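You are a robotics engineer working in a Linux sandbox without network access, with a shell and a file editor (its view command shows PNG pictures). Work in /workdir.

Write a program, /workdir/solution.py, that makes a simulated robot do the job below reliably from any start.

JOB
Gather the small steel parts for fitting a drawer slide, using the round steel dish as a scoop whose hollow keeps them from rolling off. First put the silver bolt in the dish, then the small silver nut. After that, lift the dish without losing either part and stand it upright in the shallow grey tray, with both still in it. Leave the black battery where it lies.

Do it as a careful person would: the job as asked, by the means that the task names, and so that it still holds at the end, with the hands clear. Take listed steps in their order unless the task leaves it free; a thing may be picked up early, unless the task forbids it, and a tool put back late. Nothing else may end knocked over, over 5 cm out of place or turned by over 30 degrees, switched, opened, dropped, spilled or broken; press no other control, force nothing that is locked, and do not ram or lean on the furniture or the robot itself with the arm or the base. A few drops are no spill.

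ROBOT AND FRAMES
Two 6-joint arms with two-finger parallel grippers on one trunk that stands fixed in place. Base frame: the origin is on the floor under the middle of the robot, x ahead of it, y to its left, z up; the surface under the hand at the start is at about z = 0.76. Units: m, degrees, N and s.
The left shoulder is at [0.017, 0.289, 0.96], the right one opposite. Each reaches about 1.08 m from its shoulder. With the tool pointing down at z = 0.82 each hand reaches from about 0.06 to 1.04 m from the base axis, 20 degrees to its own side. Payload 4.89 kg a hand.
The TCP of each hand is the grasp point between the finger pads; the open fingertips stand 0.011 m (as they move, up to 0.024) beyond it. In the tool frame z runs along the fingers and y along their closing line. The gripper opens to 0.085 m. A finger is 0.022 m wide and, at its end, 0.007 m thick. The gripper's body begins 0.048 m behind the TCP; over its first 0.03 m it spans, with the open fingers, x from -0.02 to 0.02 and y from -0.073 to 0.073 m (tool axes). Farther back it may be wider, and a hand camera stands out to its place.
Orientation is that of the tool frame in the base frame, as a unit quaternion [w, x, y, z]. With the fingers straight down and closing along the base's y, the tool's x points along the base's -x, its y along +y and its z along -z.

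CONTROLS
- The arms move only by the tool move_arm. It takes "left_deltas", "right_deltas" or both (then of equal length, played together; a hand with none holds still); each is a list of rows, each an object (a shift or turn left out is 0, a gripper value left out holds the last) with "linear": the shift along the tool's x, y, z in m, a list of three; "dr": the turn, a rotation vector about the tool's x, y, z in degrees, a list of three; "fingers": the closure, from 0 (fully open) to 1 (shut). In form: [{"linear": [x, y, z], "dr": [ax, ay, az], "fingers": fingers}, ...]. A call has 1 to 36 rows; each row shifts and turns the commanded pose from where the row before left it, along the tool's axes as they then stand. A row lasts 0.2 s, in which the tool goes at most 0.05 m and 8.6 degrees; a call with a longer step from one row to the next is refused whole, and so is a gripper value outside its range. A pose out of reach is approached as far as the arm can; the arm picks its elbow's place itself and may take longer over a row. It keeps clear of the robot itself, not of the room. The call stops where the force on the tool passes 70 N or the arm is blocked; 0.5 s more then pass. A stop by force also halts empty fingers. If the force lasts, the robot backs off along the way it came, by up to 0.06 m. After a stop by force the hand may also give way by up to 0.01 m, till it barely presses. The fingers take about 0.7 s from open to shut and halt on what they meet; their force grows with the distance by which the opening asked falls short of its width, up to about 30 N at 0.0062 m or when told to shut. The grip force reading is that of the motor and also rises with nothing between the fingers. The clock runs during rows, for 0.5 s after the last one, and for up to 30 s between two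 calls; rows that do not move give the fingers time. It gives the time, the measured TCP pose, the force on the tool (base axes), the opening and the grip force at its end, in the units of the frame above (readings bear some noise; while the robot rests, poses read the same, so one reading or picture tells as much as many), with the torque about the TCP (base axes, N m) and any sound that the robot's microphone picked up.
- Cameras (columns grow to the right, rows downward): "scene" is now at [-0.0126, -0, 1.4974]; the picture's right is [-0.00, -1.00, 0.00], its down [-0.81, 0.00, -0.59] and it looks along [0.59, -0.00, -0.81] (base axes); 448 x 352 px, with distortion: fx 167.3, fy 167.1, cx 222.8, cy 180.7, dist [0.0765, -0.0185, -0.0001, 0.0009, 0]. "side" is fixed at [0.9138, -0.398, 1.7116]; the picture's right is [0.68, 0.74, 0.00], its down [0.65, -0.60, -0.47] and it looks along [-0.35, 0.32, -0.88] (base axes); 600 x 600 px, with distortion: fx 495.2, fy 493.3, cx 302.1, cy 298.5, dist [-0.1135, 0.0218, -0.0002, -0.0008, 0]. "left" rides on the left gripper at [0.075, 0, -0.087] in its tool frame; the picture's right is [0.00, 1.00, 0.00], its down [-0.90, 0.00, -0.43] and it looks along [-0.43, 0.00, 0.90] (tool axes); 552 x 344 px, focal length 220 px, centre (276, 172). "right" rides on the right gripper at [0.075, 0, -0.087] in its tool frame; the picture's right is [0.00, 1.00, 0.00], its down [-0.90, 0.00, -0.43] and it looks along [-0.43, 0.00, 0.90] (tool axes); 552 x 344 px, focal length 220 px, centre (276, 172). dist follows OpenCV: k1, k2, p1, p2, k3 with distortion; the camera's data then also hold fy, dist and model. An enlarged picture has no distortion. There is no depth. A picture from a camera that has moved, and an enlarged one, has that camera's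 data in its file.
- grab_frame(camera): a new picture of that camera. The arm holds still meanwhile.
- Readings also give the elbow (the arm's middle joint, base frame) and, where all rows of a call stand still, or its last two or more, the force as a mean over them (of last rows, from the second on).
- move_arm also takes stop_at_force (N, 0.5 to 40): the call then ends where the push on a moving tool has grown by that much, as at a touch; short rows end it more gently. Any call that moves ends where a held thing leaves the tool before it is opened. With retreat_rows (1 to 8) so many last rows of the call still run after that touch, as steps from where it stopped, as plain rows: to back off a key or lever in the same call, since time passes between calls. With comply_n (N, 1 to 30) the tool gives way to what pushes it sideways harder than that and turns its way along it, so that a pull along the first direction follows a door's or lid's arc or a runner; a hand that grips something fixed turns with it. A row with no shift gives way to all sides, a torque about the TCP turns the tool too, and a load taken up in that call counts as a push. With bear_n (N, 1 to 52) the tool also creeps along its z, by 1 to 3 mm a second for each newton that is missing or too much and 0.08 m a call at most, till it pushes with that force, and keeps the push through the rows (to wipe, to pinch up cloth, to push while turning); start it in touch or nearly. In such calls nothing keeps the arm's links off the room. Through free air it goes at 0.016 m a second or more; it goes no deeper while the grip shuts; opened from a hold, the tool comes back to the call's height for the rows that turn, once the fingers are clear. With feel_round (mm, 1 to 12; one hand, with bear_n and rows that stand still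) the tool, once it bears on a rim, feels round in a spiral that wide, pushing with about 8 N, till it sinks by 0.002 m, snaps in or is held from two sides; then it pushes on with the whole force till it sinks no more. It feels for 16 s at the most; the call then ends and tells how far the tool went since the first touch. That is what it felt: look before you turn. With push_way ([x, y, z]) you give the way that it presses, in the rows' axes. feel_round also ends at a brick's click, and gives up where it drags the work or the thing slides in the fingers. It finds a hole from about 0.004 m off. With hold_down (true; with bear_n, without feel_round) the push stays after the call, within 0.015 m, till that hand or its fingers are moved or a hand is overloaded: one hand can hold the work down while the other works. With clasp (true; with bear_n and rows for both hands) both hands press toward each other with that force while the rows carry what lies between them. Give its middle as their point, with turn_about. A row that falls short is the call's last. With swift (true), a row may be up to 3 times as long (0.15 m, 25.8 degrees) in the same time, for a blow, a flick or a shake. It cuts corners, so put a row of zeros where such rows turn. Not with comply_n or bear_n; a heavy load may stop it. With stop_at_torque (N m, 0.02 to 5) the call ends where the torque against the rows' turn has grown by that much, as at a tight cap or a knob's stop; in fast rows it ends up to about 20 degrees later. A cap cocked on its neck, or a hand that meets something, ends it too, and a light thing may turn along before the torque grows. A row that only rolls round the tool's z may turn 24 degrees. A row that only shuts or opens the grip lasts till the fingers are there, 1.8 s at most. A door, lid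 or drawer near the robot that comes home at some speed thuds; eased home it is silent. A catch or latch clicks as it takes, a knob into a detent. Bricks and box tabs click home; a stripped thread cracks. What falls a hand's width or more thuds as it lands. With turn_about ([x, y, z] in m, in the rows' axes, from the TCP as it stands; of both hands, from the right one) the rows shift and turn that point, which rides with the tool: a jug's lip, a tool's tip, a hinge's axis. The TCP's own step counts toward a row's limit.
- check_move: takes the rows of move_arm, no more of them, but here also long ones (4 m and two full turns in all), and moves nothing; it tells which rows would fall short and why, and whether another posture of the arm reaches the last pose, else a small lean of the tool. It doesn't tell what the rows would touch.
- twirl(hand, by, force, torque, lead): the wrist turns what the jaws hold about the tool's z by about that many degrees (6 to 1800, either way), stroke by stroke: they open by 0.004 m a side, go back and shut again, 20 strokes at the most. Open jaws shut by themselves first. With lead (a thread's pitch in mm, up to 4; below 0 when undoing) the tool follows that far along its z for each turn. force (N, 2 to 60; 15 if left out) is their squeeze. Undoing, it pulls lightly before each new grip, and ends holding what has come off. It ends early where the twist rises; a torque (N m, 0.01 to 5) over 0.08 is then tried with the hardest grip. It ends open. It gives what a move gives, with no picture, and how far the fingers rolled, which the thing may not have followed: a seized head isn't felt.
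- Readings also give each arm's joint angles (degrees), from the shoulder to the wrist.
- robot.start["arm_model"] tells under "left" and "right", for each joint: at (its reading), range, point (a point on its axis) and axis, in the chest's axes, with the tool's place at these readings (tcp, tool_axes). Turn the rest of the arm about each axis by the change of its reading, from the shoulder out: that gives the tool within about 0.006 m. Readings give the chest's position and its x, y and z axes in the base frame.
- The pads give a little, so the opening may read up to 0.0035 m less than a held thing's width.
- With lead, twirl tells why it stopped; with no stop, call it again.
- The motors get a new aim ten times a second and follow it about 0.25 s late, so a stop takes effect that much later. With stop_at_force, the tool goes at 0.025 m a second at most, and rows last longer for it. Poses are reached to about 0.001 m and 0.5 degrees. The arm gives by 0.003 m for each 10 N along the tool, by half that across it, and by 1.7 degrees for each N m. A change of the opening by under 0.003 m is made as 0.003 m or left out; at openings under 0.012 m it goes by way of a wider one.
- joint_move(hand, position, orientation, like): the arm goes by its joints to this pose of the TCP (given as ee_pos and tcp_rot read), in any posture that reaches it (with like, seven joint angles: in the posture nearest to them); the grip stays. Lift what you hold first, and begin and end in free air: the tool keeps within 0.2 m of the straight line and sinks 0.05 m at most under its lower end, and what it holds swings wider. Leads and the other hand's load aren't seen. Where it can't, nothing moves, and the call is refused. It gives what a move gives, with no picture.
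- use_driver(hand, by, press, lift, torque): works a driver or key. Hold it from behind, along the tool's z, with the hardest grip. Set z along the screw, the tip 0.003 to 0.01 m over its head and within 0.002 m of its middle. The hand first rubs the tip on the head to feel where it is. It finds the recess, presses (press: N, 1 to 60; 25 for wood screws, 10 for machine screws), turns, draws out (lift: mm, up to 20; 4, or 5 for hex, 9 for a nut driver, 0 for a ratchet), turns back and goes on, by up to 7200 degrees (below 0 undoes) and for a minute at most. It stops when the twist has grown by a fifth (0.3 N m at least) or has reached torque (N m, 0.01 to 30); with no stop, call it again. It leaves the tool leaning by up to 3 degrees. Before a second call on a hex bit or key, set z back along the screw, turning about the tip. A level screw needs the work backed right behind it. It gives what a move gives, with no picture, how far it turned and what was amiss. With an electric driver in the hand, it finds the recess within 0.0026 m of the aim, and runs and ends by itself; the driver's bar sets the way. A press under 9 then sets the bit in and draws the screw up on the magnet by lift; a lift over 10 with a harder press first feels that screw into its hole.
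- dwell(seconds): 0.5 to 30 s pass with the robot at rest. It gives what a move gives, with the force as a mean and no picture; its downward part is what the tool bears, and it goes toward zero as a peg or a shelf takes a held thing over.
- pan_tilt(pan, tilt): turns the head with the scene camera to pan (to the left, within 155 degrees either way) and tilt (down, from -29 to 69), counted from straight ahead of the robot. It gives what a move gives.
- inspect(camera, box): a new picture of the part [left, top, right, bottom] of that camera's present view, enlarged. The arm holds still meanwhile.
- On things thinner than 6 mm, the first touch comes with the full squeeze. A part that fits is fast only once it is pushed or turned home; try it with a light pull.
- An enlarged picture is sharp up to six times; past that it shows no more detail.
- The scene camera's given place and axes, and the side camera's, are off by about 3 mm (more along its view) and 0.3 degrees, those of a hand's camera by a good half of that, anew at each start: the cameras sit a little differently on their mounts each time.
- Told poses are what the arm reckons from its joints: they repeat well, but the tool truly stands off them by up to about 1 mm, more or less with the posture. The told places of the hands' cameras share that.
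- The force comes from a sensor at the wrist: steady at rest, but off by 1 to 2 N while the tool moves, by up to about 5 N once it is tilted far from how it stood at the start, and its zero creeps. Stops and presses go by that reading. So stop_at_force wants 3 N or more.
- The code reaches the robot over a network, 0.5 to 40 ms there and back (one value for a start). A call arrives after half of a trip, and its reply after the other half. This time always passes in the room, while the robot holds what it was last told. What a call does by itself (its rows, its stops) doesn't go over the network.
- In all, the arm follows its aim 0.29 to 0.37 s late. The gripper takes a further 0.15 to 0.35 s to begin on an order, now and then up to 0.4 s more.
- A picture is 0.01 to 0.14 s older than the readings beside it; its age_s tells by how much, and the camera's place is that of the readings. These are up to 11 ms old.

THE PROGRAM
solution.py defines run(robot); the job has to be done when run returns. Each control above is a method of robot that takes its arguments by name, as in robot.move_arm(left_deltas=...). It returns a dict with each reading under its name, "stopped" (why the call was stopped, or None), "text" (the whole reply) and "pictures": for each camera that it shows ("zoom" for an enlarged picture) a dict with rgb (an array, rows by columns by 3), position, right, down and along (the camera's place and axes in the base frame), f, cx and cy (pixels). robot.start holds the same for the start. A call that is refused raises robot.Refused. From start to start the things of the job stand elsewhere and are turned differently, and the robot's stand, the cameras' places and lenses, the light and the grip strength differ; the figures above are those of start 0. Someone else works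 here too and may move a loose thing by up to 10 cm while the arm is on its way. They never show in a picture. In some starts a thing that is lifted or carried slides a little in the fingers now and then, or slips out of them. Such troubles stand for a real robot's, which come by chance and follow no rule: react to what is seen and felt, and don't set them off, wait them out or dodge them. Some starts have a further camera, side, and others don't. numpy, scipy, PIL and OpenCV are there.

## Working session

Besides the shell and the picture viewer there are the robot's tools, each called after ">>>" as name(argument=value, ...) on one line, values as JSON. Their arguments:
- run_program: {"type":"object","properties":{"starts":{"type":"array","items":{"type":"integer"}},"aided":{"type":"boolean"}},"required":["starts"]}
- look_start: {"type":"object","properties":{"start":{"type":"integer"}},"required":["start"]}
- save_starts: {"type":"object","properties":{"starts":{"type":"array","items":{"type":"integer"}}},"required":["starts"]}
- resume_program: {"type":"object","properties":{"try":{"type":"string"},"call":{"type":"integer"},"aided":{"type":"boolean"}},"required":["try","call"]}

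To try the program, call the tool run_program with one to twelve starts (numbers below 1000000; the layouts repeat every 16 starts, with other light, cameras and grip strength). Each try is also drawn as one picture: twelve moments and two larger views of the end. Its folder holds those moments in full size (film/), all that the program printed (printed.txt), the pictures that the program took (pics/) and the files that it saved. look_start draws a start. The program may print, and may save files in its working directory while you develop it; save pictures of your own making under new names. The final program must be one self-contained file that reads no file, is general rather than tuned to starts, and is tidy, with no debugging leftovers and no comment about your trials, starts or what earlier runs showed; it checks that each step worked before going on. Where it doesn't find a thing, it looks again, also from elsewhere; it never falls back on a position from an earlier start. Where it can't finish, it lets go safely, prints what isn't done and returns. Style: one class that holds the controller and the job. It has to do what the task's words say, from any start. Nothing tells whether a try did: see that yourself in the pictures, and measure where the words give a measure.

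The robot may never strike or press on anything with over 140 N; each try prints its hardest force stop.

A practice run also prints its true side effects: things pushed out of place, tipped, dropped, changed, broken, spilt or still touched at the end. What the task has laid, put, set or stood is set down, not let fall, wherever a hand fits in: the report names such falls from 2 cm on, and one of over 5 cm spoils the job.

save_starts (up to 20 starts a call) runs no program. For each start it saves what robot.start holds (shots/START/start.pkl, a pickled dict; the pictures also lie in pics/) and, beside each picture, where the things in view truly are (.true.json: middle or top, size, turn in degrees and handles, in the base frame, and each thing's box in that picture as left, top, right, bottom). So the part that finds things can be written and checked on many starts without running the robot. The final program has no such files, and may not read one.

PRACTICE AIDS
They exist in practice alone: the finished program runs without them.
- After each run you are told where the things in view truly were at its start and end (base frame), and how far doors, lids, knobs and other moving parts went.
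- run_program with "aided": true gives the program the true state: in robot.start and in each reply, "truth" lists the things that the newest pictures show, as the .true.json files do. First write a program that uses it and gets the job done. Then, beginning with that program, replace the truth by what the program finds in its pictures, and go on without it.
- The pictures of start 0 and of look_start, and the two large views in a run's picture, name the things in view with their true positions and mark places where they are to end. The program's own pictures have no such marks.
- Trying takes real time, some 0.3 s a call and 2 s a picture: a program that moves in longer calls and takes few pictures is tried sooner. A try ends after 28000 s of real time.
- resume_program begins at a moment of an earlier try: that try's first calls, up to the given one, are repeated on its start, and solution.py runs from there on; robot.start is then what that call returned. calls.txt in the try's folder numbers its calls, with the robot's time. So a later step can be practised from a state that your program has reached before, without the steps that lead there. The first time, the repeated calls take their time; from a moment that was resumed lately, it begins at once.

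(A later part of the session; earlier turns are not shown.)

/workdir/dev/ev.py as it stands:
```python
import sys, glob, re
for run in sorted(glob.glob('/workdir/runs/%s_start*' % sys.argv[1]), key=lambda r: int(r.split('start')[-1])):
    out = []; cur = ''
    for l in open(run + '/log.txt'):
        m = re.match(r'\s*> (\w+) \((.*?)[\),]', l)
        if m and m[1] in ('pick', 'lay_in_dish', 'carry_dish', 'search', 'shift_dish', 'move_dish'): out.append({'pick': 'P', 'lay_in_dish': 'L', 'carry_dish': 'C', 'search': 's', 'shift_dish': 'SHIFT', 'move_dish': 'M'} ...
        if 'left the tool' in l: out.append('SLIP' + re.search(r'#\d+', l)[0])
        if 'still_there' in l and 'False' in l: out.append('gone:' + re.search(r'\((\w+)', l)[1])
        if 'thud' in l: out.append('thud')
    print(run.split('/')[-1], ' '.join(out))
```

```bash
cd /workdir && sed -n 420,840p dev/main.py; cat dev/debug.py; cat dev/mk.sh
```

```text
        reply = getattr(self.robot, control)(**arguments)
        self.now.update(reply)
        return reply

    def move(self, *poses, speed=0.2, opening=None, touch=None):
        """Go straight through these poses. Gives the reason if the move was stopped."""
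        path = [self.pose()]
        for goal in poses:
            way = np.asarray(goal) - path[-1]
            angle = abs(way[3]) + np.hypot(way[4], way[5])
            count = int(max(np.linalg.norm(way[:3]) / (0.2 * speed), angle / min(8, 50 * speed + 2))) + 1
            path += list(path[-1] + np.outer(np.arange(1, count + 1) / count, way))
        rows = []
        for before, after in zip(path, path[1:]):
            axes = self.axes_of(before)
            rows.append({"linear": (axes.T @ (after[:3] - before[:3])).tolist(),
                         "dr": np.degrees(cv2.Rodrigues(axes.T @ self.axes_of(after))[0].ravel()).tolist()})
        if opening is not None:
            rows[0]["fingers"] = 1 - opening / FULL_OPENING
        options = {"stop_at_force": touch} if touch else {}
        self.parked.discard(self.hand)
        for first in range(0, len(rows), 36):
            stopped = self.call("move_arm", **{self.hand + "_deltas": rows[first:first + 36]}, **options)["stopped"]
            if stopped:
                return stopped
        if np.linalg.norm(self.pose()[:3] - path[-1][:3]) > 0.015:
            raise RuntimeError(f"the {self.hand} arm fell short of its goal")
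        return None

    def travel(self, goal, opening=None):
        """Move through free air, over everything on the bench."""
        now, goal = self.pose(), np.asarray(goal, float)
        poses = [goal]
        if abs(self.place_of(goal) - self.place_of(now)) > 0.01 or abs(goal[3] - now[3]) > 10:
            poses = [self.raised(pose, TRAVEL) for pose in (now, goal) if pose[2] < TRAVEL - 0.005] + poses
        stopped = self.move(*poses, opening=None if self.held else opening)
        if stopped and (not self.held or self.holds()):
            raise RuntimeError(f"the {self.hand} hand met something")

    def carry(self, goal, keep_off, speed):
        """Lift the held thing to the goal's height and carry it there. False if it was lost on the way."""
        now = self.pose()
        poses = [self.raised(now, max(now[2], goal[2])), goal]
        start, end = self.place_of(now), self.place_of(goal)
        past = self.detour(start, end, keep_off)
        if past is not None:
            share = abs(past - start) / (abs(past - start) + abs(end - past))
            between = np.array([past.real, past.imag, *(poses[0] + share * (goal - poses[0]))[2:]])
            if self.reaches(self.hand, between):
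                poses.insert(1, between)
        stopped = self.move(*poses, speed=speed)
        if not self.holds():
            return False
        if stopped:
            raise RuntimeError(f"the {self.held} met something")
        return True

    def take(self, hand):
        """Work with this hand from now on, with the other one out of its way."""
        self.park(OTHER[hand])
        self.hand = hand

    def park(self, hand):
        if hand not in self.parked:
            self.hand = hand
            self.travel(PARK[hand], opening=FULL_OPENING)
            self.parked.add(hand)

    def set_opening(self, opening):
        self.call("move_arm", **{self.hand + "_deltas": [{"fingers": 1 - opening / FULL_OPENING}]})

    def grip(self, name, opening):
        """Shut the fingers; open them again unless their gap is that of the thing."""
        self.set_opening(0)
        least, most = HELD_WIDTH[name]
        if least < self.now[self.hand + "_width"] < most:
            self.held = name
        else:
            self.set_opening(opening)
        return self.held is not None

    def holds(self):
        """Whether the thing is still in the fingers. If not, it is to be looked for under the hand."""
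        if self.held and self.now[self.hand + "_width"] < 0.0015:
            self.things[self.held].update(at=self.place_of(self.pose()), level=BENCH)
            self.held = None
            self.withdraw()
        return self.held is not None

    def release(self, opening):
        self.set_opening(opening)
        self.held = None
        self.withdraw()

    def withdraw(self):
        """Draw the fingers back along themselves, up to the travelling height."""
        pose = self.pose()
        axis = self.axes_of(pose)[:, 2]
        pose[:3] += axis * max(0, TRAVEL - pose[2]) / axis[2]
        self.move(pose, speed=0.1)

    # ------------------------------------------------------------------ looking

    def snap(self):
        picture = self.call("grab_frame", camera=self.hand)["pictures"][self.hand]
        return dict(picture, opening=self.now[self.hand + "_width"])

    def zoom(self, picture, at, half, level=BENCH):
        """An enlarged picture round a place; half is half a square's side, or complex for an oblong."""
        pixels = self.corners_in(picture, at, half, level)
        size = np.array(picture["rgb"].shape[1::-1])
        first, last = np.clip(pixels.min(0), 0, size - 20), np.clip(pixels.max(0), 20, size)
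        box = [int(value) for value in (*first, *np.maximum(last, first + 20))]
        return dict(picture, **self.call("inspect", camera=self.hand, box=box)["pictures"]["zoom"])

    def corners_in(self, picture, at, half, level=BENCH):
        half = half if isinstance(half, complex) else complex(half, half)
        corners = at + np.array([half, -half, half.conjugate(), -half.conjugate()])
        points = np.column_stack([corners.real, corners.imag, np.full(4, level)])
        seen = (points - picture["position"]) @ self.projection(picture).T
        return seen[:, :2] / np.maximum(seen[:, 2:], 0.01)

    def view(self, at, height):
        """A picture of a place from above; None if no hand gets there."""
        plan = self.plan_view(at, height)
        if plan is None:
            return None
        self.take(plan[0])
        self.travel(plan[1], opening=FULL_OPENING)
        return self.snap()

    def examine(self, name, at, level=BENCH):
        """Look at a place from above and note the thing if it is there. Gives the picture if so."""
        picture = self.view(at, VIEW_HEIGHT.get(name, 0.24))
        if picture is None:
            return None
        if name in LARGE:
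            found = self.note(picture, name, at, 0.15, level)
        else:
            found = self.note(self.zoom(picture, at, 0.05), name, at, 0.03, level)
        return picture if found else None

    def look_at(self, name):
        """Measure a thing's place afresh from above, searching if it has gone. Gives the picture, or None."""
        for _ in range(4):
            thing = self.things[name]
            picture = self.examine(name, thing["at"], thing["level"])
            if picture and abs(self.things[name]["at"] - thing["at"]) < 0.02:
                return picture
            if not picture and not self.search([name], thing["at"]):
                break
        return None

    def find(self, name):
        picture = self.look_at(name)
        if not picture:
            raise RuntimeError(f"the {name} could not be found")
        return picture

    def still_there(self, name):
        """Whether the hand's camera, from where it stands, shows a thing at its noted place.

        If it didn't before, and the thing was then found there from above, that finding holds.
        """
        thing, picture = self.things[name], self.snap()
        if name not in LARGE:
            picture = self.zoom(picture, thing["at"], 0.04)
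        for share, seen in self.match(picture, thing["form"], thing["at"], 0.1, thing["level"], yaw=thing["yaw"]):
            if share > 0.4 and abs(seen["at"] - thing["at"]) < 0.012:
                return True
        before, self.doubted[name] = self.doubted.get(name, np.inf), thing["at"]
        return abs(before - thing["at"]) < 0.004

    def search(self, names, around, also=()):
        """Go over the bench patch by patch, nearest first, and once more from other places if need be."""
        missing = [*names, *also]
        for height, offset in ((0.38, 0), (0.30, 0.065 + 0.11j)):
            patches = [complex(x, y) - offset for x in np.arange(0.36, 1.05, 0.13) for y in np.arange(-0.55, 0.7, 0.22)]
            patches = [at for at in patches if not self.wall or self.off_wall(at) > -0.08]
            patches.sort(key=lambda at: abs(at - around))
            while patches and missing:
                picture = self.view(patches[0], height)
                shown = [patches[0]] + [at for at in patches[1:] if picture and self.shows(picture, at)]
                patches = [at for at in patches if at not in shown]
                for name, at in self.leads(picture, shown, missing) if picture else ():
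                    if name in missing and self.examine(name, at):
                        missing.remove(name)
            missing = [name for name in missing if name in names]
        return not missing

    def shows(self, picture, at):
        """Whether a patch lies in the part of the picture that is free and seen steeply enough."""
        pixels = self.corners_in(picture, at, PATCH)
        return (abs(pixels[:, 0] - picture["cx"]) < 180).all() and (abs(pixels[:, 1] - CLEAR_ROWS / 2) < 110).all()

    def leads(self, picture, patches, names):
        """The places in a picture that are worth a closer look for these things, the likeliest first."""
        enlarged = [self.zoom(picture, at, PATCH) for at in patches] if set(names) - set(LARGE) else []
        leads = [(share, name, seen["at"]) for name in names for source in ([picture] if name in LARGE else enlarged)
                 for share, seen in self.candidates(source, name) if share > 0.75]
        return [lead[1:] for lead in sorted(leads, key=lambda lead: -lead[0])]

    def note(self, picture, name, near, reach, level, least=1.0):
        """Note where a thing is, if the picture shows it well enough."""
        for share, seen in self.candidates(picture, name, near, reach, level):
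            if share > least:
                self.things[name] = seen
                return True
        return False

    def candidates(self, picture, name, near=None, reach=None, level=BENCH):
        """Matches of a thing's forms, best first. The bolt's head and the battery's end aren't taken for the nut."""
        forms = self.forms[name] if name in self.things else self.forms[name][:1]
        found = [match for form in forms for match in self.match(picture, form, near, reach, level, count=3)]
        for other in {"bolt", "battery"} & set(self.things) if name == "nut" else ():
            axis = self.things[other]["at"] + np.linspace(-0.026, 0.026, 27) * self.unit(self.things[other]["yaw"])
            found = [(share, seen) for share, seen in found if share > 1.3 or abs(axis - seen["at"]).min() > 0.007]
        return sorted(found, key=lambda match: -match[0])

    # ------------------------------------------------------------------ picture analysis

    @staticmethod
    def make_forms():
        """The forms that each thing shows from above: as it lies, and for the nut also as it stands on edge.

        Edges are rows of points, doubled normals (weighted) and heights. A grip is a turn and a shift along the
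        thing. A match counts from the score "least" on.
        """
        def line(start, end, height, weight=1.0):
            count = int(abs(end - start) / 0.0005) + 1
            points = start + (end - start) * (np.arange(count) + 0.5) / count
            normal = -weight * ((end - start) / abs(end - start)) ** 2
            return np.array([points, np.full(count, normal), np.full(count, height)])

        def across(x, half, height, weight=1.0):
            return line(x - 1j * half, x + 1j * half, height, weight)

        def polygon(corners, height, weight=1.0):
            return np.hstack([line(start, end, height, weight) for start, end in zip(corners, np.roll(corners, -1))])

        def oblong(x, y, height, weight=1.0):
            return polygon(x * np.array([1, -1, -1, 1]) + 1j * y * np.array([1, 1, -1, -1]), height, weight)

        def ring(radius, height, weight=1.0):
            normals = np.exp(1j * np.arange(0, 2 * np.pi, 0.0005 / radius))
            return np.array([radius * normals, weight * normals ** 2, np.full(len(normals), height)])

        def form(*layers, grid, period, turns, least, grips=()):
            layers = [np.hstack(edges) for edges in layers]
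            for layer in layers:
                layer[1] /= abs(layer[1]).sum() * len(layers)
            return {"layers": layers, "outline": layers[0][0][::4], "grid": grid, "least": least, "grips": grips,
                    "yaws": np.linspace(0, period, turns, endpoint=False)}

        hexagon = polygon(0.0096 * np.exp(1j * np.pi / 3 * np.arange(6)), 0.007)
        flat = [hexagon, ring(0.0042, 0.007, 2), ring(0.0063, 0.007, -1)]
        on_edge = [oblong(0.0095, 0.004, 0.010), oblong(0.0045, 0.004, 0.016, 2)]
        shank = [line(-0.029 + 1j * y, 0.0225 + 1j * y, 0.008) for y in (-0.005, 0.005)]
        ends = [across(-0.029, 0.004, 0.008, 2), across(0.0225, 0.009, 0.013, 2), across(0.029, 0.009, 0.013, 2)]
        thread = [across(x, 0.0045, 0.011) for x in np.arange(-0.028, 0.021, 0.001)]
        cell = [line(-0.025 + 1j * y, 0.025 + 1j * y, 0.007) for y in (-0.007, 0.007)]
        bands = [across(x, 0.005, 0.011, 3) for x in (-0.024, 0.013, 0.024)]
        rim = [ring(0.0645, RIM_HEIGHT), ring(0.060, RIM_HEIGHT)]
        walls = [oblong(*TRAY_HALF, TRAY_HEIGHT - 0.001), oblong(*TRAY_HALF, TRAY_FLOOR - 0.001)]
        return {
            "nut": [form(flat, grid=0.0005, period=60, turns=4, least=0.38, grips=[*product(range(0, 360, 60), [0])]),
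                    form(on_edge, grid=0.0005, period=180, turns=12, least=0.46, grips=[(0, 0), (180, 0)])],
            "bolt": [form(shank + ends, thread, grid=0.0012, period=360, turns=60, least=0.34,
                          grips=[*product((0, 180), (0, -0.008, 0.008))])],
            "battery": [form(cell + bands, grid=0.001, period=360, turns=60, least=0.57)],
            "dish": [form(rim, grid=0.0012, period=360, turns=1, least=0.36)],
            "tray": [form(walls, grid=0.002, period=180, turns=90, least=0.42)],
        }

    @staticmethod
    def projection(picture):
        lens = np.array([[picture["f"], 0, picture["cx"] - 0.5], [0, picture["f"], picture["cy"] - 0.5], [0, 0, 1]])
        return lens @ np.array([picture["right"], picture["down"], picture["along"]])

    @staticmethod
    def past_fingers(picture):
        """1 where a picture shows the bench and 0 where it shows the gripper."""
        row, column = np.indices(picture["rgb"].shape[:2])
        aside, down = abs(column - picture["cx"]) / picture["f"], (row - picture["cy"]) / picture["f"]
        inner = 4.1 * picture["opening"]
        below = down - np.interp(picture["opening"], [0.04, FULL_OPENING], [0.07, 0.115])
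        fingers = (below > 0) & (aside > inner - 0.025) & (aside < inner + 0.1 + 1.3 * below)
        return np.float32(~fingers & (down < 0.6))

    def plan_image(self, picture, first, last, grid, height):
        """The picture's log brightness redrawn on a level plane (columns along x), and where it is valid."""
        x, y, z = picture["position"]
        warp = self.projection(picture) @ [[grid, 0, first.real - x], [0, grid, first.imag - y], [0, 0, height - z]]
        size = (int((last - first).real / grid) + 1, int((last - first).imag / grid) + 1)
        image = np.log(np.asarray(picture["rgb"], np.float32) + 10)
        shrink = grid * picture["f"] / (z - height)
        if shrink > 1.2:
            image = cv2.GaussianBlur(image, (0, 0), 0.4 * shrink)
        plan = cv2.warpPerspective(image, warp, size, flags=cv2.INTER_CUBIC | cv2.WARP_INVERSE_MAP,
                                   borderMode=cv2.BORDER_REPLICATE)
        valid = cv2.warpPerspective(self.past_fingers(picture), warp, size,
                                    flags=cv2.INTER_NEAREST | cv2.WARP_INVERSE_MAP)
        return plan, cv2.erode(valid, np.ones((5, 5), np.uint8))

    @staticmethod
    def edge_field(image, valid, smooth, floor, window):
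        """Doubled direction of the gradient; its length nears 1 where an edge stands out from its surroundings."""
        image = np.atleast_3d(image)
        gradient = np.atleast_3d(cv2.Scharr(image, cv2.CV_32F, 1, 0) + 1j * cv2.Scharr(image, cv2.CV_32F, 0, 1)) / 32
        doubled = ndimage.gaussian_filter((gradient ** 2).sum(2), smooth)
        power = ndimage.gaussian_filter((abs(gradient) ** 2).sum(2), smooth)
        usual = cv2.blur(np.log(power + 1e-6) * valid, (window, window)) / (cv2.blur(valid, (window, window)) + 1e-3)
        return valid * doubled / (power + floor * np.exp(usual))

    def fields_for(self, picture, form, first, last, height):
        """An edge field for each layer of a form: one for its outline and, for the bolt, one for its thread."""
        if len(form["layers"]) == 1:
            plan, valid = self.plan_image(picture, first, last, form["grid"], height)
            return [self.edge_field(cv2.GaussianBlur(plan, (0, 0), 0.5), valid, 0, 6, 61)]
        # A thread shows fine ridges across the shank and, seen coarsely, streaks along it.
        plan, valid = self.plan_image(picture, first, last, form["grid"] / 3, height)
        grey = plan.mean(2)
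        edges = self.edge_field(cv2.GaussianBlur(plan, (0, 0), 1.2), valid, 0, 6, 151)
        ridges = self.edge_field(grey - cv2.GaussianBlur(grey, (0, 0), 1.2), valid, 1.5, 1.5, 151)
        streaks = self.edge_field(cv2.GaussianBlur(grey, (0, 0), 2), valid, 2, 3, 151)
        return [ndimage.gaussian_filter(field, 1)[::3, ::3] for field in (edges, ridges - 0.5 * streaks)]

    def region(self, picture, height, near, reach):
        """Two corners of the part of the bench that a picture shows, within reach of a place if one is given."""
        rows, columns = picture["rgb"].shape[:2]
        rays = np.linalg.solve(self.projection(picture), [[0, columns, 0, columns], [0, 0, rows, rows], [1] * 4]).T
        x, y, z = picture["position"]
        ground = [x, y] + rays[:, :2] * (height - z) / np.minimum(rays[:, 2:], -0.3)
        low, high = np.maximum(ground.min(0), [0.2, -0.8]), np.minimum(ground.max(0), [1.2, 0.8])
        if near is not None:
            low = np.maximum(low, [near.real - reach, near.imag - reach])
            high = np.minimum(high, [near.real + reach, near.imag + reach])
        return complex(*low), complex(*high)

    def match(self, picture, form, near=None, reach=None, level=BENCH, count=1, yaw=None):
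        """The likeliest places of a form in a picture, each with its score as a share of the least that counts."""
        grid, radius = form["grid"], 1.2 * abs(form["outline"]).max()
        height = level + form["layers"][0][2].real.mean()
        first, last = self.region(picture, height, near, reach and reach + radius)
        if min((last - first).real, (last - first).imag) < radius:
            return []
        fields = self.fields_for(picture, form, first, last, height)
        eye, eye_height = self.place_of(picture["position"]), picture["position"][2]

        def drawn(at, yaw):
            """Each layer's points, in cells from this place, and normals, as the camera sees them on the plan."""
            turn = self.unit(yaw)
            return [(((at + points * turn - eye) * (eye_height - height) / (eye_height - level - heights.real)
                      + eye - at) / grid, normals * turn ** 2) for points, normals, heights in form["layers"]]

        def unpack(guess):
            return first + grid * complex(guess[0], guess[1]), np.degrees(guess[2] * grid / radius)

        def misfit(guess):
            edges = [ndimage.map_coordinates(field, [points.imag + guess[1], points.real + guess[0]], order=1)
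                     * np.conj(normals) for field, (points, normals) in zip(fields, drawn(*unpack(guess)))]
            return -np.concatenate(edges).real.sum()

        yaws = form["yaws"] if yaw is None else [yaw]
        middle = (first + last) / 2 if near is None else near
        scores, best = self.correlate(fields, [drawn(middle, yaw) for yaw in yaws], int(radius / grid))
        if near is not None:
            row, column = np.indices(scores.shape)
            scores[abs(first + grid * (column + 1j * row) - near) > reach] = -1
        found = []
        while len(found) < count and scores.max() > 0:
            row, column = np.unravel_index(scores.argmax(), scores.shape)
            guess = np.array([column, row, np.radians(yaws[best[row, column]]) * radius / grid])
            fit = optimize.minimize(misfit, guess, method="Nelder-Mead", options={
                "initial_simplex": guess + np.eye(4, 3, -1), "xatol": 0.1, "fatol": 1e-3})
            at, yaw = unpack(fit.x)
            found.append((-fit.fun / form["least"], {"at": at, "yaw": yaw, "form": form, "level": level}))
            cv2.circle(scores, (int(column), int(row)), int(radius / grid), -1, -1)
        return found

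    @staticmethod
    def correlate(fields, drawings, margin):
        """For each cell of the fields: the best score that any drawing has there, and which drawing that is."""
        rows, columns = fields[0].shape
        size = [fft.next_fast_len(length + margin) for length in (rows, columns)]
        spectra = [fft.fft2(ndimage.gaussian_filter(field, 0.8), size) for field in fields]
        scores, best = np.full((rows, columns), -1, np.float32), np.zeros((rows, columns), int)
        for number, drawing in enumerate(drawings):
            total = 0
            for spectrum, (points, normals) in zip(spectra, drawing):
                cells, kernel = np.round(points), np.zeros(size, np.complex64)
                np.add.at(kernel, (cells.imag.astype(int) % size[0], cells.real.astype(int) % size[1]), normals)
                total = total + spectrum * np.conj(fft.fft2(kernel))
            score = fft.ifft2(total).real[:rows, :columns]
            best[score > scores] = number
            scores = np.maximum(scores, score).astype(np.float32)
        return scores, best

    def find_wall(self, picture):
        """The foot of the wall on the right: the nearest long straight edge with a darker far side."""
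        grid, first = 0.002, complex(picture["position"][0] - 0.08, -0.85)
        plan, valid = self.plan_image(picture, first, first + 0.34 + 0.35j, grid, BENCH)
        rise = np.gradient(cv2.GaussianBlur(plan.mean(2), (0, 0), 1), axis=0) * valid
        row, column = np.indices(rise.shape)
        slopes = np.linspace(-0.25, 0.25, 41)
        profiles = np.array([np.percentile(ndimage.map_coordinates(rise, [row + slope * column, column], order=1),
                                           30, axis=1) for slope in slopes])
        best = profiles.max(1).argmax()
        edges = np.flatnonzero(profiles[best] > 0.02)
        if not len(edges):
            return None
        return first + 1j * grid * (edges[-1] - 1), np.exp(1j * (np.arctan(slopes[best]) + np.pi / 2))


def run(robot):
    Job(robot).run()


# ---- development wrapper
import traceback, time as _time, json as _json
_log = open('log.txt', 'w')
def L(*a):
    print(*a, file=_log, flush=True)
def _f(v):
    if isinstance(v, (complex, np.complexfloating)): return '(%.4f,%.4f)' % (v.real, v.imag)
    if isinstance(v, (float, np.floating)): return '%.3f' % v
    if isinstance(v, np.ndarray): return '[' + ' '.join(('%.4f' if i < 3 else '%.0f') % x for i, x in enumerate(v.ravel()[:8])) + ']'
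        if 'rgb' in v: return 'pic#%s' % v.get('n')
        if 'layers' in v: return v['tag']
        if 'form' in v: return '%s %s %.0f' % (v['form']['tag'], _f(v['at']), v['yaw'])
        return '{' + ','.join(f'{k}:{_f(x)}' for k, x in v.items()) + '}'
    if isinstance(v, (list, tuple)): return '(' + ', '.join(_f(x) for x in v) + ')'
    return str(v)
_depth = [0]; _n = [0]; _truth = {}
_mf = Job.make_forms
def _mf2():
    F = _mf()
    for k, fs in F.items():
        for i, f in enumerate(fs): f['tag'] = k if i == 0 else 'edge'
    return F
Job.make_forms = staticmethod(_mf2)
def _wrap(name, enter=False):
    f = getattr(Job, name)
    def g(self, *a, **k):
        if enter: L('  ' * _depth[0] + '>', name, _f(a), _f(k) if k else '', 't=%.1f' % self.now['t']); _depth[0] += 1
        try: r = f(self, *a, **k)
        except Exception as e:
            if enter: L('  ' * _depth[0] + 'EXC', repr(e))
            raise
        finally:
            if enter: _depth[0] -= 1
        if not enter: L('  ' * _depth[0] + name, _f(a), '->', _f(r)[:170])
        elif r is not None: L('  ' * _depth[0] + '<', name, _f(r))
        return r
    setattr(Job, name, g)
for _name in dir(Job):
    if _name in ('survey', 'look_into_dish', 'pick', 'lay_in_dish', 'carry_dish', 'dish_stands_in_tray', 'search', 'look_at', 'stand_clear', 'shift_dish', 'stand_dish'): _wrap(_name, True)
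    if _name in ('match', 'still_there', 'find_wall', 'plan_dish_carry', 'fit_rim', 'detour', 'plan_free_place', 'measure_rim'): _wrap(_name)
_call = Job.call
def _call2(self, control, **k):
    r = _call(self, control, **k); _n[0] += 1
    for p in r.get('pictures', {}).values(): p['n'] = _n[0]
    if control == 'move_arm':
        h = self.hand; rows = k[h + '_deltas']
        snd = [l[:80] for l in r['text'].split('\n') if 'sound' in l.lower() or 'thud' in l.lower() or 'heard' in l.lower()]
        L('  ' * _depth[0] + '#%d t=%.1f' % (_n[0], r['t']), h[0], len(rows), 'rows', _f(self.pose()), 'w', r[h + '_width'], 'F', r[h + '_force'], (r['stopped'] or '')[:75], *snd)
    for t in r.get('truth', []):
        if 'centre' in t and 'tilt' in t:
            v = (t['centre'], t['yaw'], t['tilt'])
            if _truth.get(t['name']) != v: L('  ' * _depth[0] + '   TRUE', t['name'], *v)
            _truth[t['name']] = v
    return r
Job.call = _call2
_mlog = open('matches.jsonl', 'w')
_match = Job.match
def _match2(self, picture, form, near=None, reach=None, level=BENCH, count=1, yaw=None):
    r = _match(self, picture, form, near, reach, level, count, yaw)
    print(_json.dumps(dict(n=picture['n'], name=form['tag'], near=None if near is None else [near.real, near.imag], reach=reach, level=level, yaw=yaw, opening=picture.get('opening'), held=self.held,
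        who=[f.name for f in traceback.extract_stack() if f.name in ('still_there', 'examine', 'leads', 'look_into_dish')][-1:], res=[(float(s), t['at'].real, t['at'].imag, float(t['yaw'])) for s, t in r], truth=_truth)), file=_mlog, flush=True)
    return r
Job.match = _match2
def run(robot):
    t0 = _time.process_time()
    Job(robot).run()
    L('cpu', _time.process_time() - t0)
#!/bin/sh
cd /workdir; cat dev/main.py dev/debug.py $@ > solution.py; python3 -m py_compile solution.py
```

```bash
cd /workdir && ls runs && sh dev/mk.sh && python3 dev/ev.py 011; ls runs/011_start45; grep -n "still_there\|TRUE dish\|TRUE.*steel\|^ *>" runs/011_start45/log.txt | cut -c1-170 | head -60
```

```text
003_start0
004_start6
005_start14
005_start7
006_start14
007_start100
007_start101
007_start102
007_start103
007_start104
007_start105
007_start106
007_start107
008_start0
008_start1
008_start13
008_start6
009_start0
009_start1
009_start10
009_start11
009_start2
009_start3
009_start4
009_start5
009_start6
009_start7
009_start8
009_start9
010_start12
010_start14
010_start15
010_start16
010_start18
010_start19
010_start21
010_start26
011_start11
011_start13
011_start22
011_start27
011_start28
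011_start29
011_start30
011_start31
011_start38
011_start43
011_start45
011_start6
011_start6 s:dish P:bolt gone:bolt P:bolt s:bolt L:bolt P:nut L:nut SLIP#90 P:nut s:nut L:nut C:0.48
011_start11 s:dish P:bolt L:bolt P:nut gone:nut P:nut s:nut L:nut C:0.79
011_start13 s:dish P:bolt L:bolt P:nut L:nut C:0.63
011_start22 s:dish P:bolt L:bolt P:nut L:nut C:0.48
011_start27 s:dish P:bolt L:bolt P:nut L:nut C:0.80
011_start28 s:dish P:bolt gone:bolt P:bolt s:bolt L:bolt P:nut L:nut C:0.76 gone:tray C:0.76
011_start29 s:dish P:bolt gone:bolt P:bolt s:bolt L:bolt P:nut L:nut C:0.62
011_start30 s:dish P:bolt L:bolt P:nut L:nut C:0.78
011_start31 s:dish P:bolt L:bolt P:nut L:nut C:0.87
011_start38 s:dish P:bolt L:bolt P:nut L:nut C:0.48
011_start43 s:dish P:bolt L:bolt P:nut L:nut C:0.80
011_start45 s:dish P:bolt L:bolt SLIP#76 P:bolt s:bolt L:bolt gone:dish P:nut L:nut C:0.62
calls.txt
film
film.png
log.txt
matches.jsonl
pics
printed.txt
solution.py
1:> survey ()  t=0.0
4:     TRUE steel dish [0.462, -0.406, 0.784] -41.0 0
9:  > search ((dish, tray, bolt, nut), (0.6000,-0.2000)) {also:(battery)} t=6.2
64:> look_into_dish ()  t=56.0
65:  > look_at (dish)  t=56.0
72:> pick (bolt)  t=57.7
73:  > look_at (bolt)  t=57.7
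79:  still_there (bolt) -> True
86:> lay_in_dish (bolt)  t=66.5
92:> look_into_dish ()  t=69.1
93:  > look_at (dish)  t=69.1
100:> pick (bolt)  t=70.3
101:  > look_at (bolt)  t=70.3
104:    > search ((bolt), (0.5765,-0.4601))  t=72.7
115:  still_there (bolt) -> True
122:> lay_in_dish (bolt)  t=85.2
126:     TRUE steel dish [0.429, -0.367, 0.784] -25.0 0
128:  still_there (dish) -> False
129:  > look_at (dish)  t=88.0
141:  still_there (dish) -> True
149:> look_into_dish ()  t=98.2
150:  > look_at (dish)  t=98.2
157:> pick (nut)  t=100.0
158:  > look_at (nut)  t=100.0
165:  still_there (nut) -> True
172:> lay_in_dish (nut)  t=108.7
177:  still_there (dish) -> True
184:> look_into_dish ()  t=118.2
185:  > look_at (dish)  t=118.2
192:> dish_stands_in_tray ()  t=121.0
193:  > look_at (tray)  t=121.0
198:> carry_dish ((0.6268,0.0828), 0.763)  t=124.4
202:  still_there (dish) -> True
206:     TRUE steel dish [0.426, -0.365, 0.785] -26.0 1
211:     TRUE steel dish [0.625, 0.085, 0.82] -86.0 1
214:  still_there (tray) -> True
217:     TRUE steel dish [0.625, 0.084, 0.788] -86.0 1
221:     TRUE steel dish [0.625, 0.083, 0.787] -85.0 0
224:> look_into_dish ()  t=143.8
225:  > look_at (dish)  t=143.8
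232:> dish_stands_in_tray ()  t=145.2
233:  > look_at (tray)  t=145.2
238:> stand_clear ()  t=146.8
```

>>> run_program(starts=[200,201,202,203,204,205,206,207,208,209,210,211])

```text
start 200: the program ran to its end; ended at 122 s after 113 calls; force stops 0; side effects: none; picture: runs/012_start200/film.png
truly, at the start (base frame, m): bolt middle [0.533, -0.197, 0.769], turned 19.0 degrees; steel dish middle [0.739, -0.289, 0.784], turned -157.0 degrees; nut middle [0.394, -0.307, 0.764], turned -76.0 degrees; bench tray top [0.59, 0.055, 0.763], turned 53.0 degrees; bench tray middle [0.59, 0.055, 0.771], turned 53.0 degrees; old tape strip middle [0.623, -0.485, 0.763]; battery middle [0.73, -0.146, 0.767], turned -90.0 degrees
truly, at the end (base frame, m): bolt middle [0.586, 0.062, 0.776], turned 20.0 degrees; steel dish middle [0.59, 0.056, 0.787], turned -157.0 degrees; nut middle [0.599, 0.039, 0.771], turned -122.0 degrees; bench tray top [0.59, 0.055, 0.763], turned 53.0 degrees
Done: the dish stands in the tray with the bolt and the nut in it.

start 201: the program ran to its end; ended at 133 s after 110 calls; force stops 0; side effects: none; picture: runs/012_start201/film.png
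truly, at the start (base frame, m): bolt middle [0.491, -0.381, 0.769], turned -57.0 degrees; steel dish middle [0.61, 0.033, 0.784], turned -136.0 degrees; nut middle [0.891, -0.113, 0.764], turned 155.0 degrees; bench tray top [0.803, 0.344, 0.763], turned 94.0 degrees; bench tray middle [0.803, 0.344, 0.771], turned 94.0 degrees; battery middle [0.78, -0.022, 0.767], turned -90.0 degrees
truly, at the end (base frame, m): bolt middle [0.817, 0.349, 0.776], turned -57.0 degrees; steel dish middle [0.806, 0.341, 0.787], turned -137.0 degrees; nut middle [0.791, 0.331, 0.771], turned -146.0 degrees; bench tray top [0.803, 0.344, 0.763], turned 94.0 degrees
Done: the dish stands in the tray with the bolt and the nut in it.

start 202: the program ran to its end; ended at 128 s after 97 calls; force stops 0; side effects: none; picture: runs/012_start202/film.png
truly, at the start (base frame, m): bolt middle [0.454, -0.379, 0.769], turned 98.0 degrees; steel dish middle [0.517, -0.041, 0.784], turned 76.0 degrees; nut middle [0.469, -0.297, 0.764], turned -72.0 degrees; bench tray top [0.745, 0.334, 0.763], turned -165.0 degrees; old tape strip middle [0.673, -0.485, 0.763]; battery middle [0.659, -0.03, 0.767], turned -90.0 degrees; bench tray middle [0.745, 0.334, 0.771], turned -165.0 degrees
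truly, at the end (base frame, m): bolt middle [0.752, 0.334, 0.776], turned 97.0 degrees; steel dish middle [0.749, 0.335, 0.787], turned 72.0 degrees; nut middle [0.727, 0.335, 0.771], turned -60.0 degrees; bench tray top [0.745, 0.334, 0.763], turned -165.0 degrees
Done: the dish stands in the tray with the bolt and the nut in it.

start 203: the program ran to its end; ended at 133 s after 107 calls; force stops 0; side effects: none; picture: runs/012_start203/film.png
truly, at the start (base frame, m): bolt middle [0.53, -0.285, 0.769], turned -54.0 degrees; steel dish middle [0.599, -0.132, 0.784], turned 98.0 degrees; nut middle [0.596, -0.414, 0.764], turned 170.0 degrees; bench tray top [0.799, 0.244, 0.763], turned -28.0 degrees; old tape strip middle [0.573, -0.535, 0.763]; bench tray middle [0.799, 0.244, 0.771], turned -28.0 degrees; battery middle [0.806, -0.08, 0.767], turned -90.0 degrees
truly, at the end (base frame, m): bolt middle [0.804, 0.248, 0.776], turned -52.0 degrees; steel dish middle [0.801, 0.243, 0.787], turned 96.0 degrees; nut middle [0.786, 0.223, 0.771], turned -135.0 degrees; bench tray top [0.799, 0.244, 0.763], turned -28.0 degrees
Done: the dish stands in the tray with the bolt and the nut in it.

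start 204: the program ran to its end; ended at 187 s after 154 calls; force stops 0; side effects: none; picture: runs/012_start204/film.png
truly, at the start (base frame, m): bolt middle [0.438, -0.216, 0.769], turned 178.0 degrees; steel dish middle [0.617, -0.079, 0.784], turned -173.0 degrees; nut middle [0.802, -0.39, 0.764], turned 10.0 degrees; bench tray top [0.768, 0.218, 0.763], turned 118.0 degrees; old tape strip middle [0.673, -0.535, 0.763]; bench tray middle [0.768, 0.218, 0.771], turned 118.0 degrees
truly, at the end (base frame, m): bolt middle [0.769, 0.222, 0.773], turned 141.0 degrees; steel dish middle [0.766, 0.218, 0.787], turned -176.0 degrees; nut middle [0.754, 0.206, 0.771], turned 51.0 degrees; bench tray top [0.768, 0.218, 0.763], turned 118.0 degrees
Done: the dish stands in the tray with the bolt and the nut in it.

start 205: the program ran to its end; ended at 134 s after 117 calls; force stops 0; side effects: none; picture: runs/012_start205/film.png
truly, at the start (base frame, m): bolt middle [0.631, -0.49, 0.769], turned -175.0 degrees; steel dish middle [0.462, -0.406, 0.784], turned -41.0 degrees; nut middle [0.633, -0.359, 0.764], turned 142.0 degrees; bench tray top [0.629, 0.082, 0.763], turned 41.0 degrees; battery middle [0.68, -0.196, 0.767], turned -90.0 degrees; bench tray middle [0.629, 0.082, 0.771], turned 41.0 degrees; old tape strip middle [0.573, -0.485, 0.763]
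truly, at the end (base frame, m): bolt middle [0.637, 0.092, 0.776], turned 108.0 degrees; steel dish middle [0.629, 0.087, 0.787], turned -117.0 degrees; nut middle [0.612, 0.089, 0.771], turned 121.0 degrees; bench tray top [0.629, 0.082, 0.763], turned 41.0 degrees
Done: the dish stands in the tray with the bolt and the nut in it.

start 206: the program ran to its end; ended at 170 s after 162 calls; force stops 0; side effects: none; picture: runs/012_start206/film.png
truly, at the start (base frame, m): bolt middle [0.485, -0.013, 0.769], turned -151.0 degrees; steel dish middle [0.724, -0.05, 0.784], turned 91.0 degrees; nut middle [0.499, -0.13, 0.764], turned 7.0 degrees; bench tray top [0.787, 0.413, 0.763], turned 47.0 degrees; battery middle [0.73, 0.096, 0.767], turned -90.0 degrees; old tape strip middle [0.623, -0.535, 0.763]; bench tray middle [0.787, 0.413, 0.771], turned 47.0 degrees
truly, at the end (base frame, m): bolt middle [0.785, 0.416, 0.776], turned -150.0 degrees; steel dish middle [0.788, 0.409, 0.787], turned 96.0 degrees; nut middle [0.801, 0.394, 0.771], turned 68.0 degrees; bench tray top [0.787, 0.413, 0.763], turned 47.0 degrees
Done: the dish stands in the tray with the bolt and the nut in it.

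start 207: the program ran to its end; ended at 137 s after 117 calls; force stops 0; side effects: none; picture: runs/012_start207/film.png
truly, at the start (base frame, m): bolt middle [0.486, 0.064, 0.769], turned 7.0 degrees; steel dish middle [0.619, 0.157, 0.784], turned 173.0 degrees; nut middle [0.578, -0.185, 0.764], turned 141.0 degrees; bench tray top [0.876, 0.25, 0.763], turned 107.0 degrees; bench tray middle [0.876, 0.25, 0.771], turned 107.0 degrees; battery middle [0.748, -0.03, 0.767], turned -90.0 degrees
truly, at the end (base frame, m): bolt middle [0.88, 0.256, 0.776], turned -24.0 degrees; steel dish middle [0.879, 0.249, 0.787], turned 142.0 degrees; nut middle [0.869, 0.229, 0.771], turned -175.0 degrees; bench tray top [0.876, 0.25, 0.763], turned 107.0 degrees
Done: the dish stands in the tray with the bolt and the nut in it.

start 208: the program ran to its end; ended at 113 s after 88 calls; force stops 0; side effects: none; picture: runs/012_start208/film.png
truly, at the start (base frame, m): bolt middle [0.58, -0.262, 0.769], turned -144.0 degrees; steel dish middle [0.743, -0.215, 0.784], turned -171.0 degrees; nut middle [0.647, -0.382, 0.764], turned 150.0 degrees; bench tray top [0.694, 0.336, 0.763], turned -54.0 degrees; old tape strip middle [0.623, -0.485, 0.763]
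truly, at the end (base frame, m): bolt middle [0.692, 0.342, 0.776], turned -146.0 degrees; steel dish middle [0.697, 0.333, 0.787], turned -173.0 degrees; nut middle [0.711, 0.321, 0.771], turned 73.0 degrees; bench tray top [0.694, 0.336, 0.763], turned -54.0 degrees
Done: the dish stands in the tray with the bolt and the nut in it.

start 209: the program ran to its end; ended at 125 s after 104 calls; force stops 0; side effects: none; picture: runs/012_start209/film.png
truly, at the start (base frame, m): bolt middle [0.55, -0.427, 0.769], turned -12.0 degrees; steel dish middle [0.452, -0.134, 0.784], turned -84.0 degrees; nut middle [0.79, -0.149, 0.764], turned 11.0 degrees; bench tray top [0.596, 0.168, 0.763], turned -71.0 degrees; bench tray middle [0.596, 0.168, 0.771], turned -71.0 degrees; old tape strip middle [0.673, -0.535, 0.763]
truly, at the end (base frame, m): bolt middle [0.592, 0.173, 0.776], turned -5.0 degrees; steel dish middle [0.592, 0.168, 0.787], turned -87.0 degrees; nut middle [0.586, 0.147, 0.771], turned 21.0 degrees; bench tray top [0.596, 0.168, 0.763], turned -71.0 degrees
Done: the dish stands in the tray with the bolt and the nut in it.

start 210: the program ran to its end; ended at 167 s after 156 calls; force stops 0; side effects: none; picture: runs/012_start210/film.png
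truly, at the start (base frame, m): bolt middle [0.39, -0.129, 0.769], turned 73.0 degrees; steel dish middle [0.533, 0.005, 0.784], turned -32.0 degrees; nut middle [0.544, -0.295, 0.764], turned 85.0 degrees; bench tray top [0.668, 0.411, 0.763], turned 170.0 degrees; battery middle [0.66, -0.03, 0.767], turned -90.0 degrees; bench tray middle [0.668, 0.411, 0.771], turned 170.0 degrees
truly, at the end (base frame, m): bolt middle [0.667, 0.409, 0.776], turned 73.0 degrees; steel dish middle [0.671, 0.408, 0.787], turned -32.0 degrees; nut middle [0.688, 0.4, 0.771], turned 102.0 degrees; bench tray top [0.668, 0.411, 0.763], turned 170.0 degrees
Done: the dish stands in the tray with the bolt and the nut in it.

start 211: the program ran to its end; ended at 110 s after 92 calls; force stops 0; side effects: none; picture: runs/012_start211/film.png
truly, at the start (base frame, m): bolt middle [0.338, -0.138, 0.769], turned 117.0 degrees; steel dish middle [0.485, -0.01, 0.784], turned 38.0 degrees; nut middle [0.625, -0.172, 0.764], turned -48.0 degrees; bench tray top [0.411, 0.254, 0.763], turned 132.0 degrees; old tape strip middle [0.573, -0.485, 0.763]; bench tray middle [0.411, 0.254, 0.771], turned 132.0 degrees; battery middle [0.605, -0.03, 0.767], turned -90.0 degrees
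truly, at the end (base frame, m): bolt middle [0.416, 0.256, 0.776], turned 83.0 degrees; steel dish middle [0.41, 0.256, 0.787], turned 6.0 degrees; nut middle [0.387, 0.259, 0.771], turned -67.0 degrees; bench tray top [0.411, 0.254, 0.763], turned 132.0 degrees
Done: the dish stands in the tray with the bolt and the nut in it.
```

```bash
cd /workdir && python3 dev/ev.py 012; cat dev/ev.py; grep -h "^cpu" runs/012_*/log.txt
```

```text
012_start200 s:dish P:bolt gone:bolt P:bolt s:bolt L:bolt P:nut L:nut C:0.58
012_start201 s:dish P:bolt L:bolt P:nut L:nut C:0.80
012_start202 s:dish P:bolt L:bolt P:nut L:nut C:0.74
012_start203 s:dish P:bolt gone:bolt P:bolt s:bolt L:bolt P:nut L:nut C:0.80
012_start204 s:dish P:bolt gone:bolt P:bolt s:bolt L:bolt SLIP#69 P:bolt s:bolt L:bolt P:nut L:nut C:0.76 gone:tray C:0.76
012_start205 s:dish P:bolt L:bolt P:nut L:nut C:0.62
012_start206 s:dish P:bolt L:bolt SLIP#67 P:bolt s:bolt L:bolt P:nut L:nut SLIP#111 P:nut s:nut L:nut C:0.78
012_start207 s:dish P:bolt L:bolt P:nut L:nut C:0.87
012_start208 s:dish P:bolt L:bolt P:nut L:nut C:0.69
012_start209 s:dish P:bolt gone:bolt P:bolt s:bolt L:bolt P:nut L:nut C:0.59
012_start210 s:dish P:bolt L:bolt P:nut L:nut SLIP#72 P:nut L:nut SLIP#90 P:nut s:nut L:nut SLIP#115 P:nut L:nut C:0.67
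012_start211 s:dish P:bolt L:bolt P:nut L:nut C:0.41
import sys, glob, re
for run in sorted(glob.glob('/workdir/runs/%s_start*' % sys.argv[1]), key=lambda r: int(r.split('start')[-1])):
    out = []; cur = ''
    for l in open(run + '/log.txt'):
        m = re.match(r'\s*> (\w+) \((.*?)[\),]', l)
        if m and m[1] in ('pick', 'lay_in_dish', 'carry_dish', 'search', 'shift_dish', 'move_dish'): out.append({'pick': 'P', 'lay_in_dish': 'L', 'carry_dish': 'C', 'search': 's', 'shift_dish': 'SHIFT', 'move_dish': 'M'}[m[1]] + ':' + m[2].strip('(')[:4])
        if 'left the tool' in l: out.append('SLIP' + re.search(r'#\d+', l)[0])
        if 'still_there' in l and 'False' in l: out.append('gone:' + re.search(r'\((\w+)', l)[1])
        if 'thud' in l: out.append('thud')
    print(run.split('/')[-1], ' '.join(out))
cpu 5.516405389
cpu 5.695701966000001
cpu 5.311192287
cpu 5.878095302
cpu 7.833405849
cpu 7.497583346999999
cpu 9.466748829
cpu 6.92185145
cpu 4.777230508
cpu 5.624533326
cpu 8.201934657
cpu 6.77867706
```

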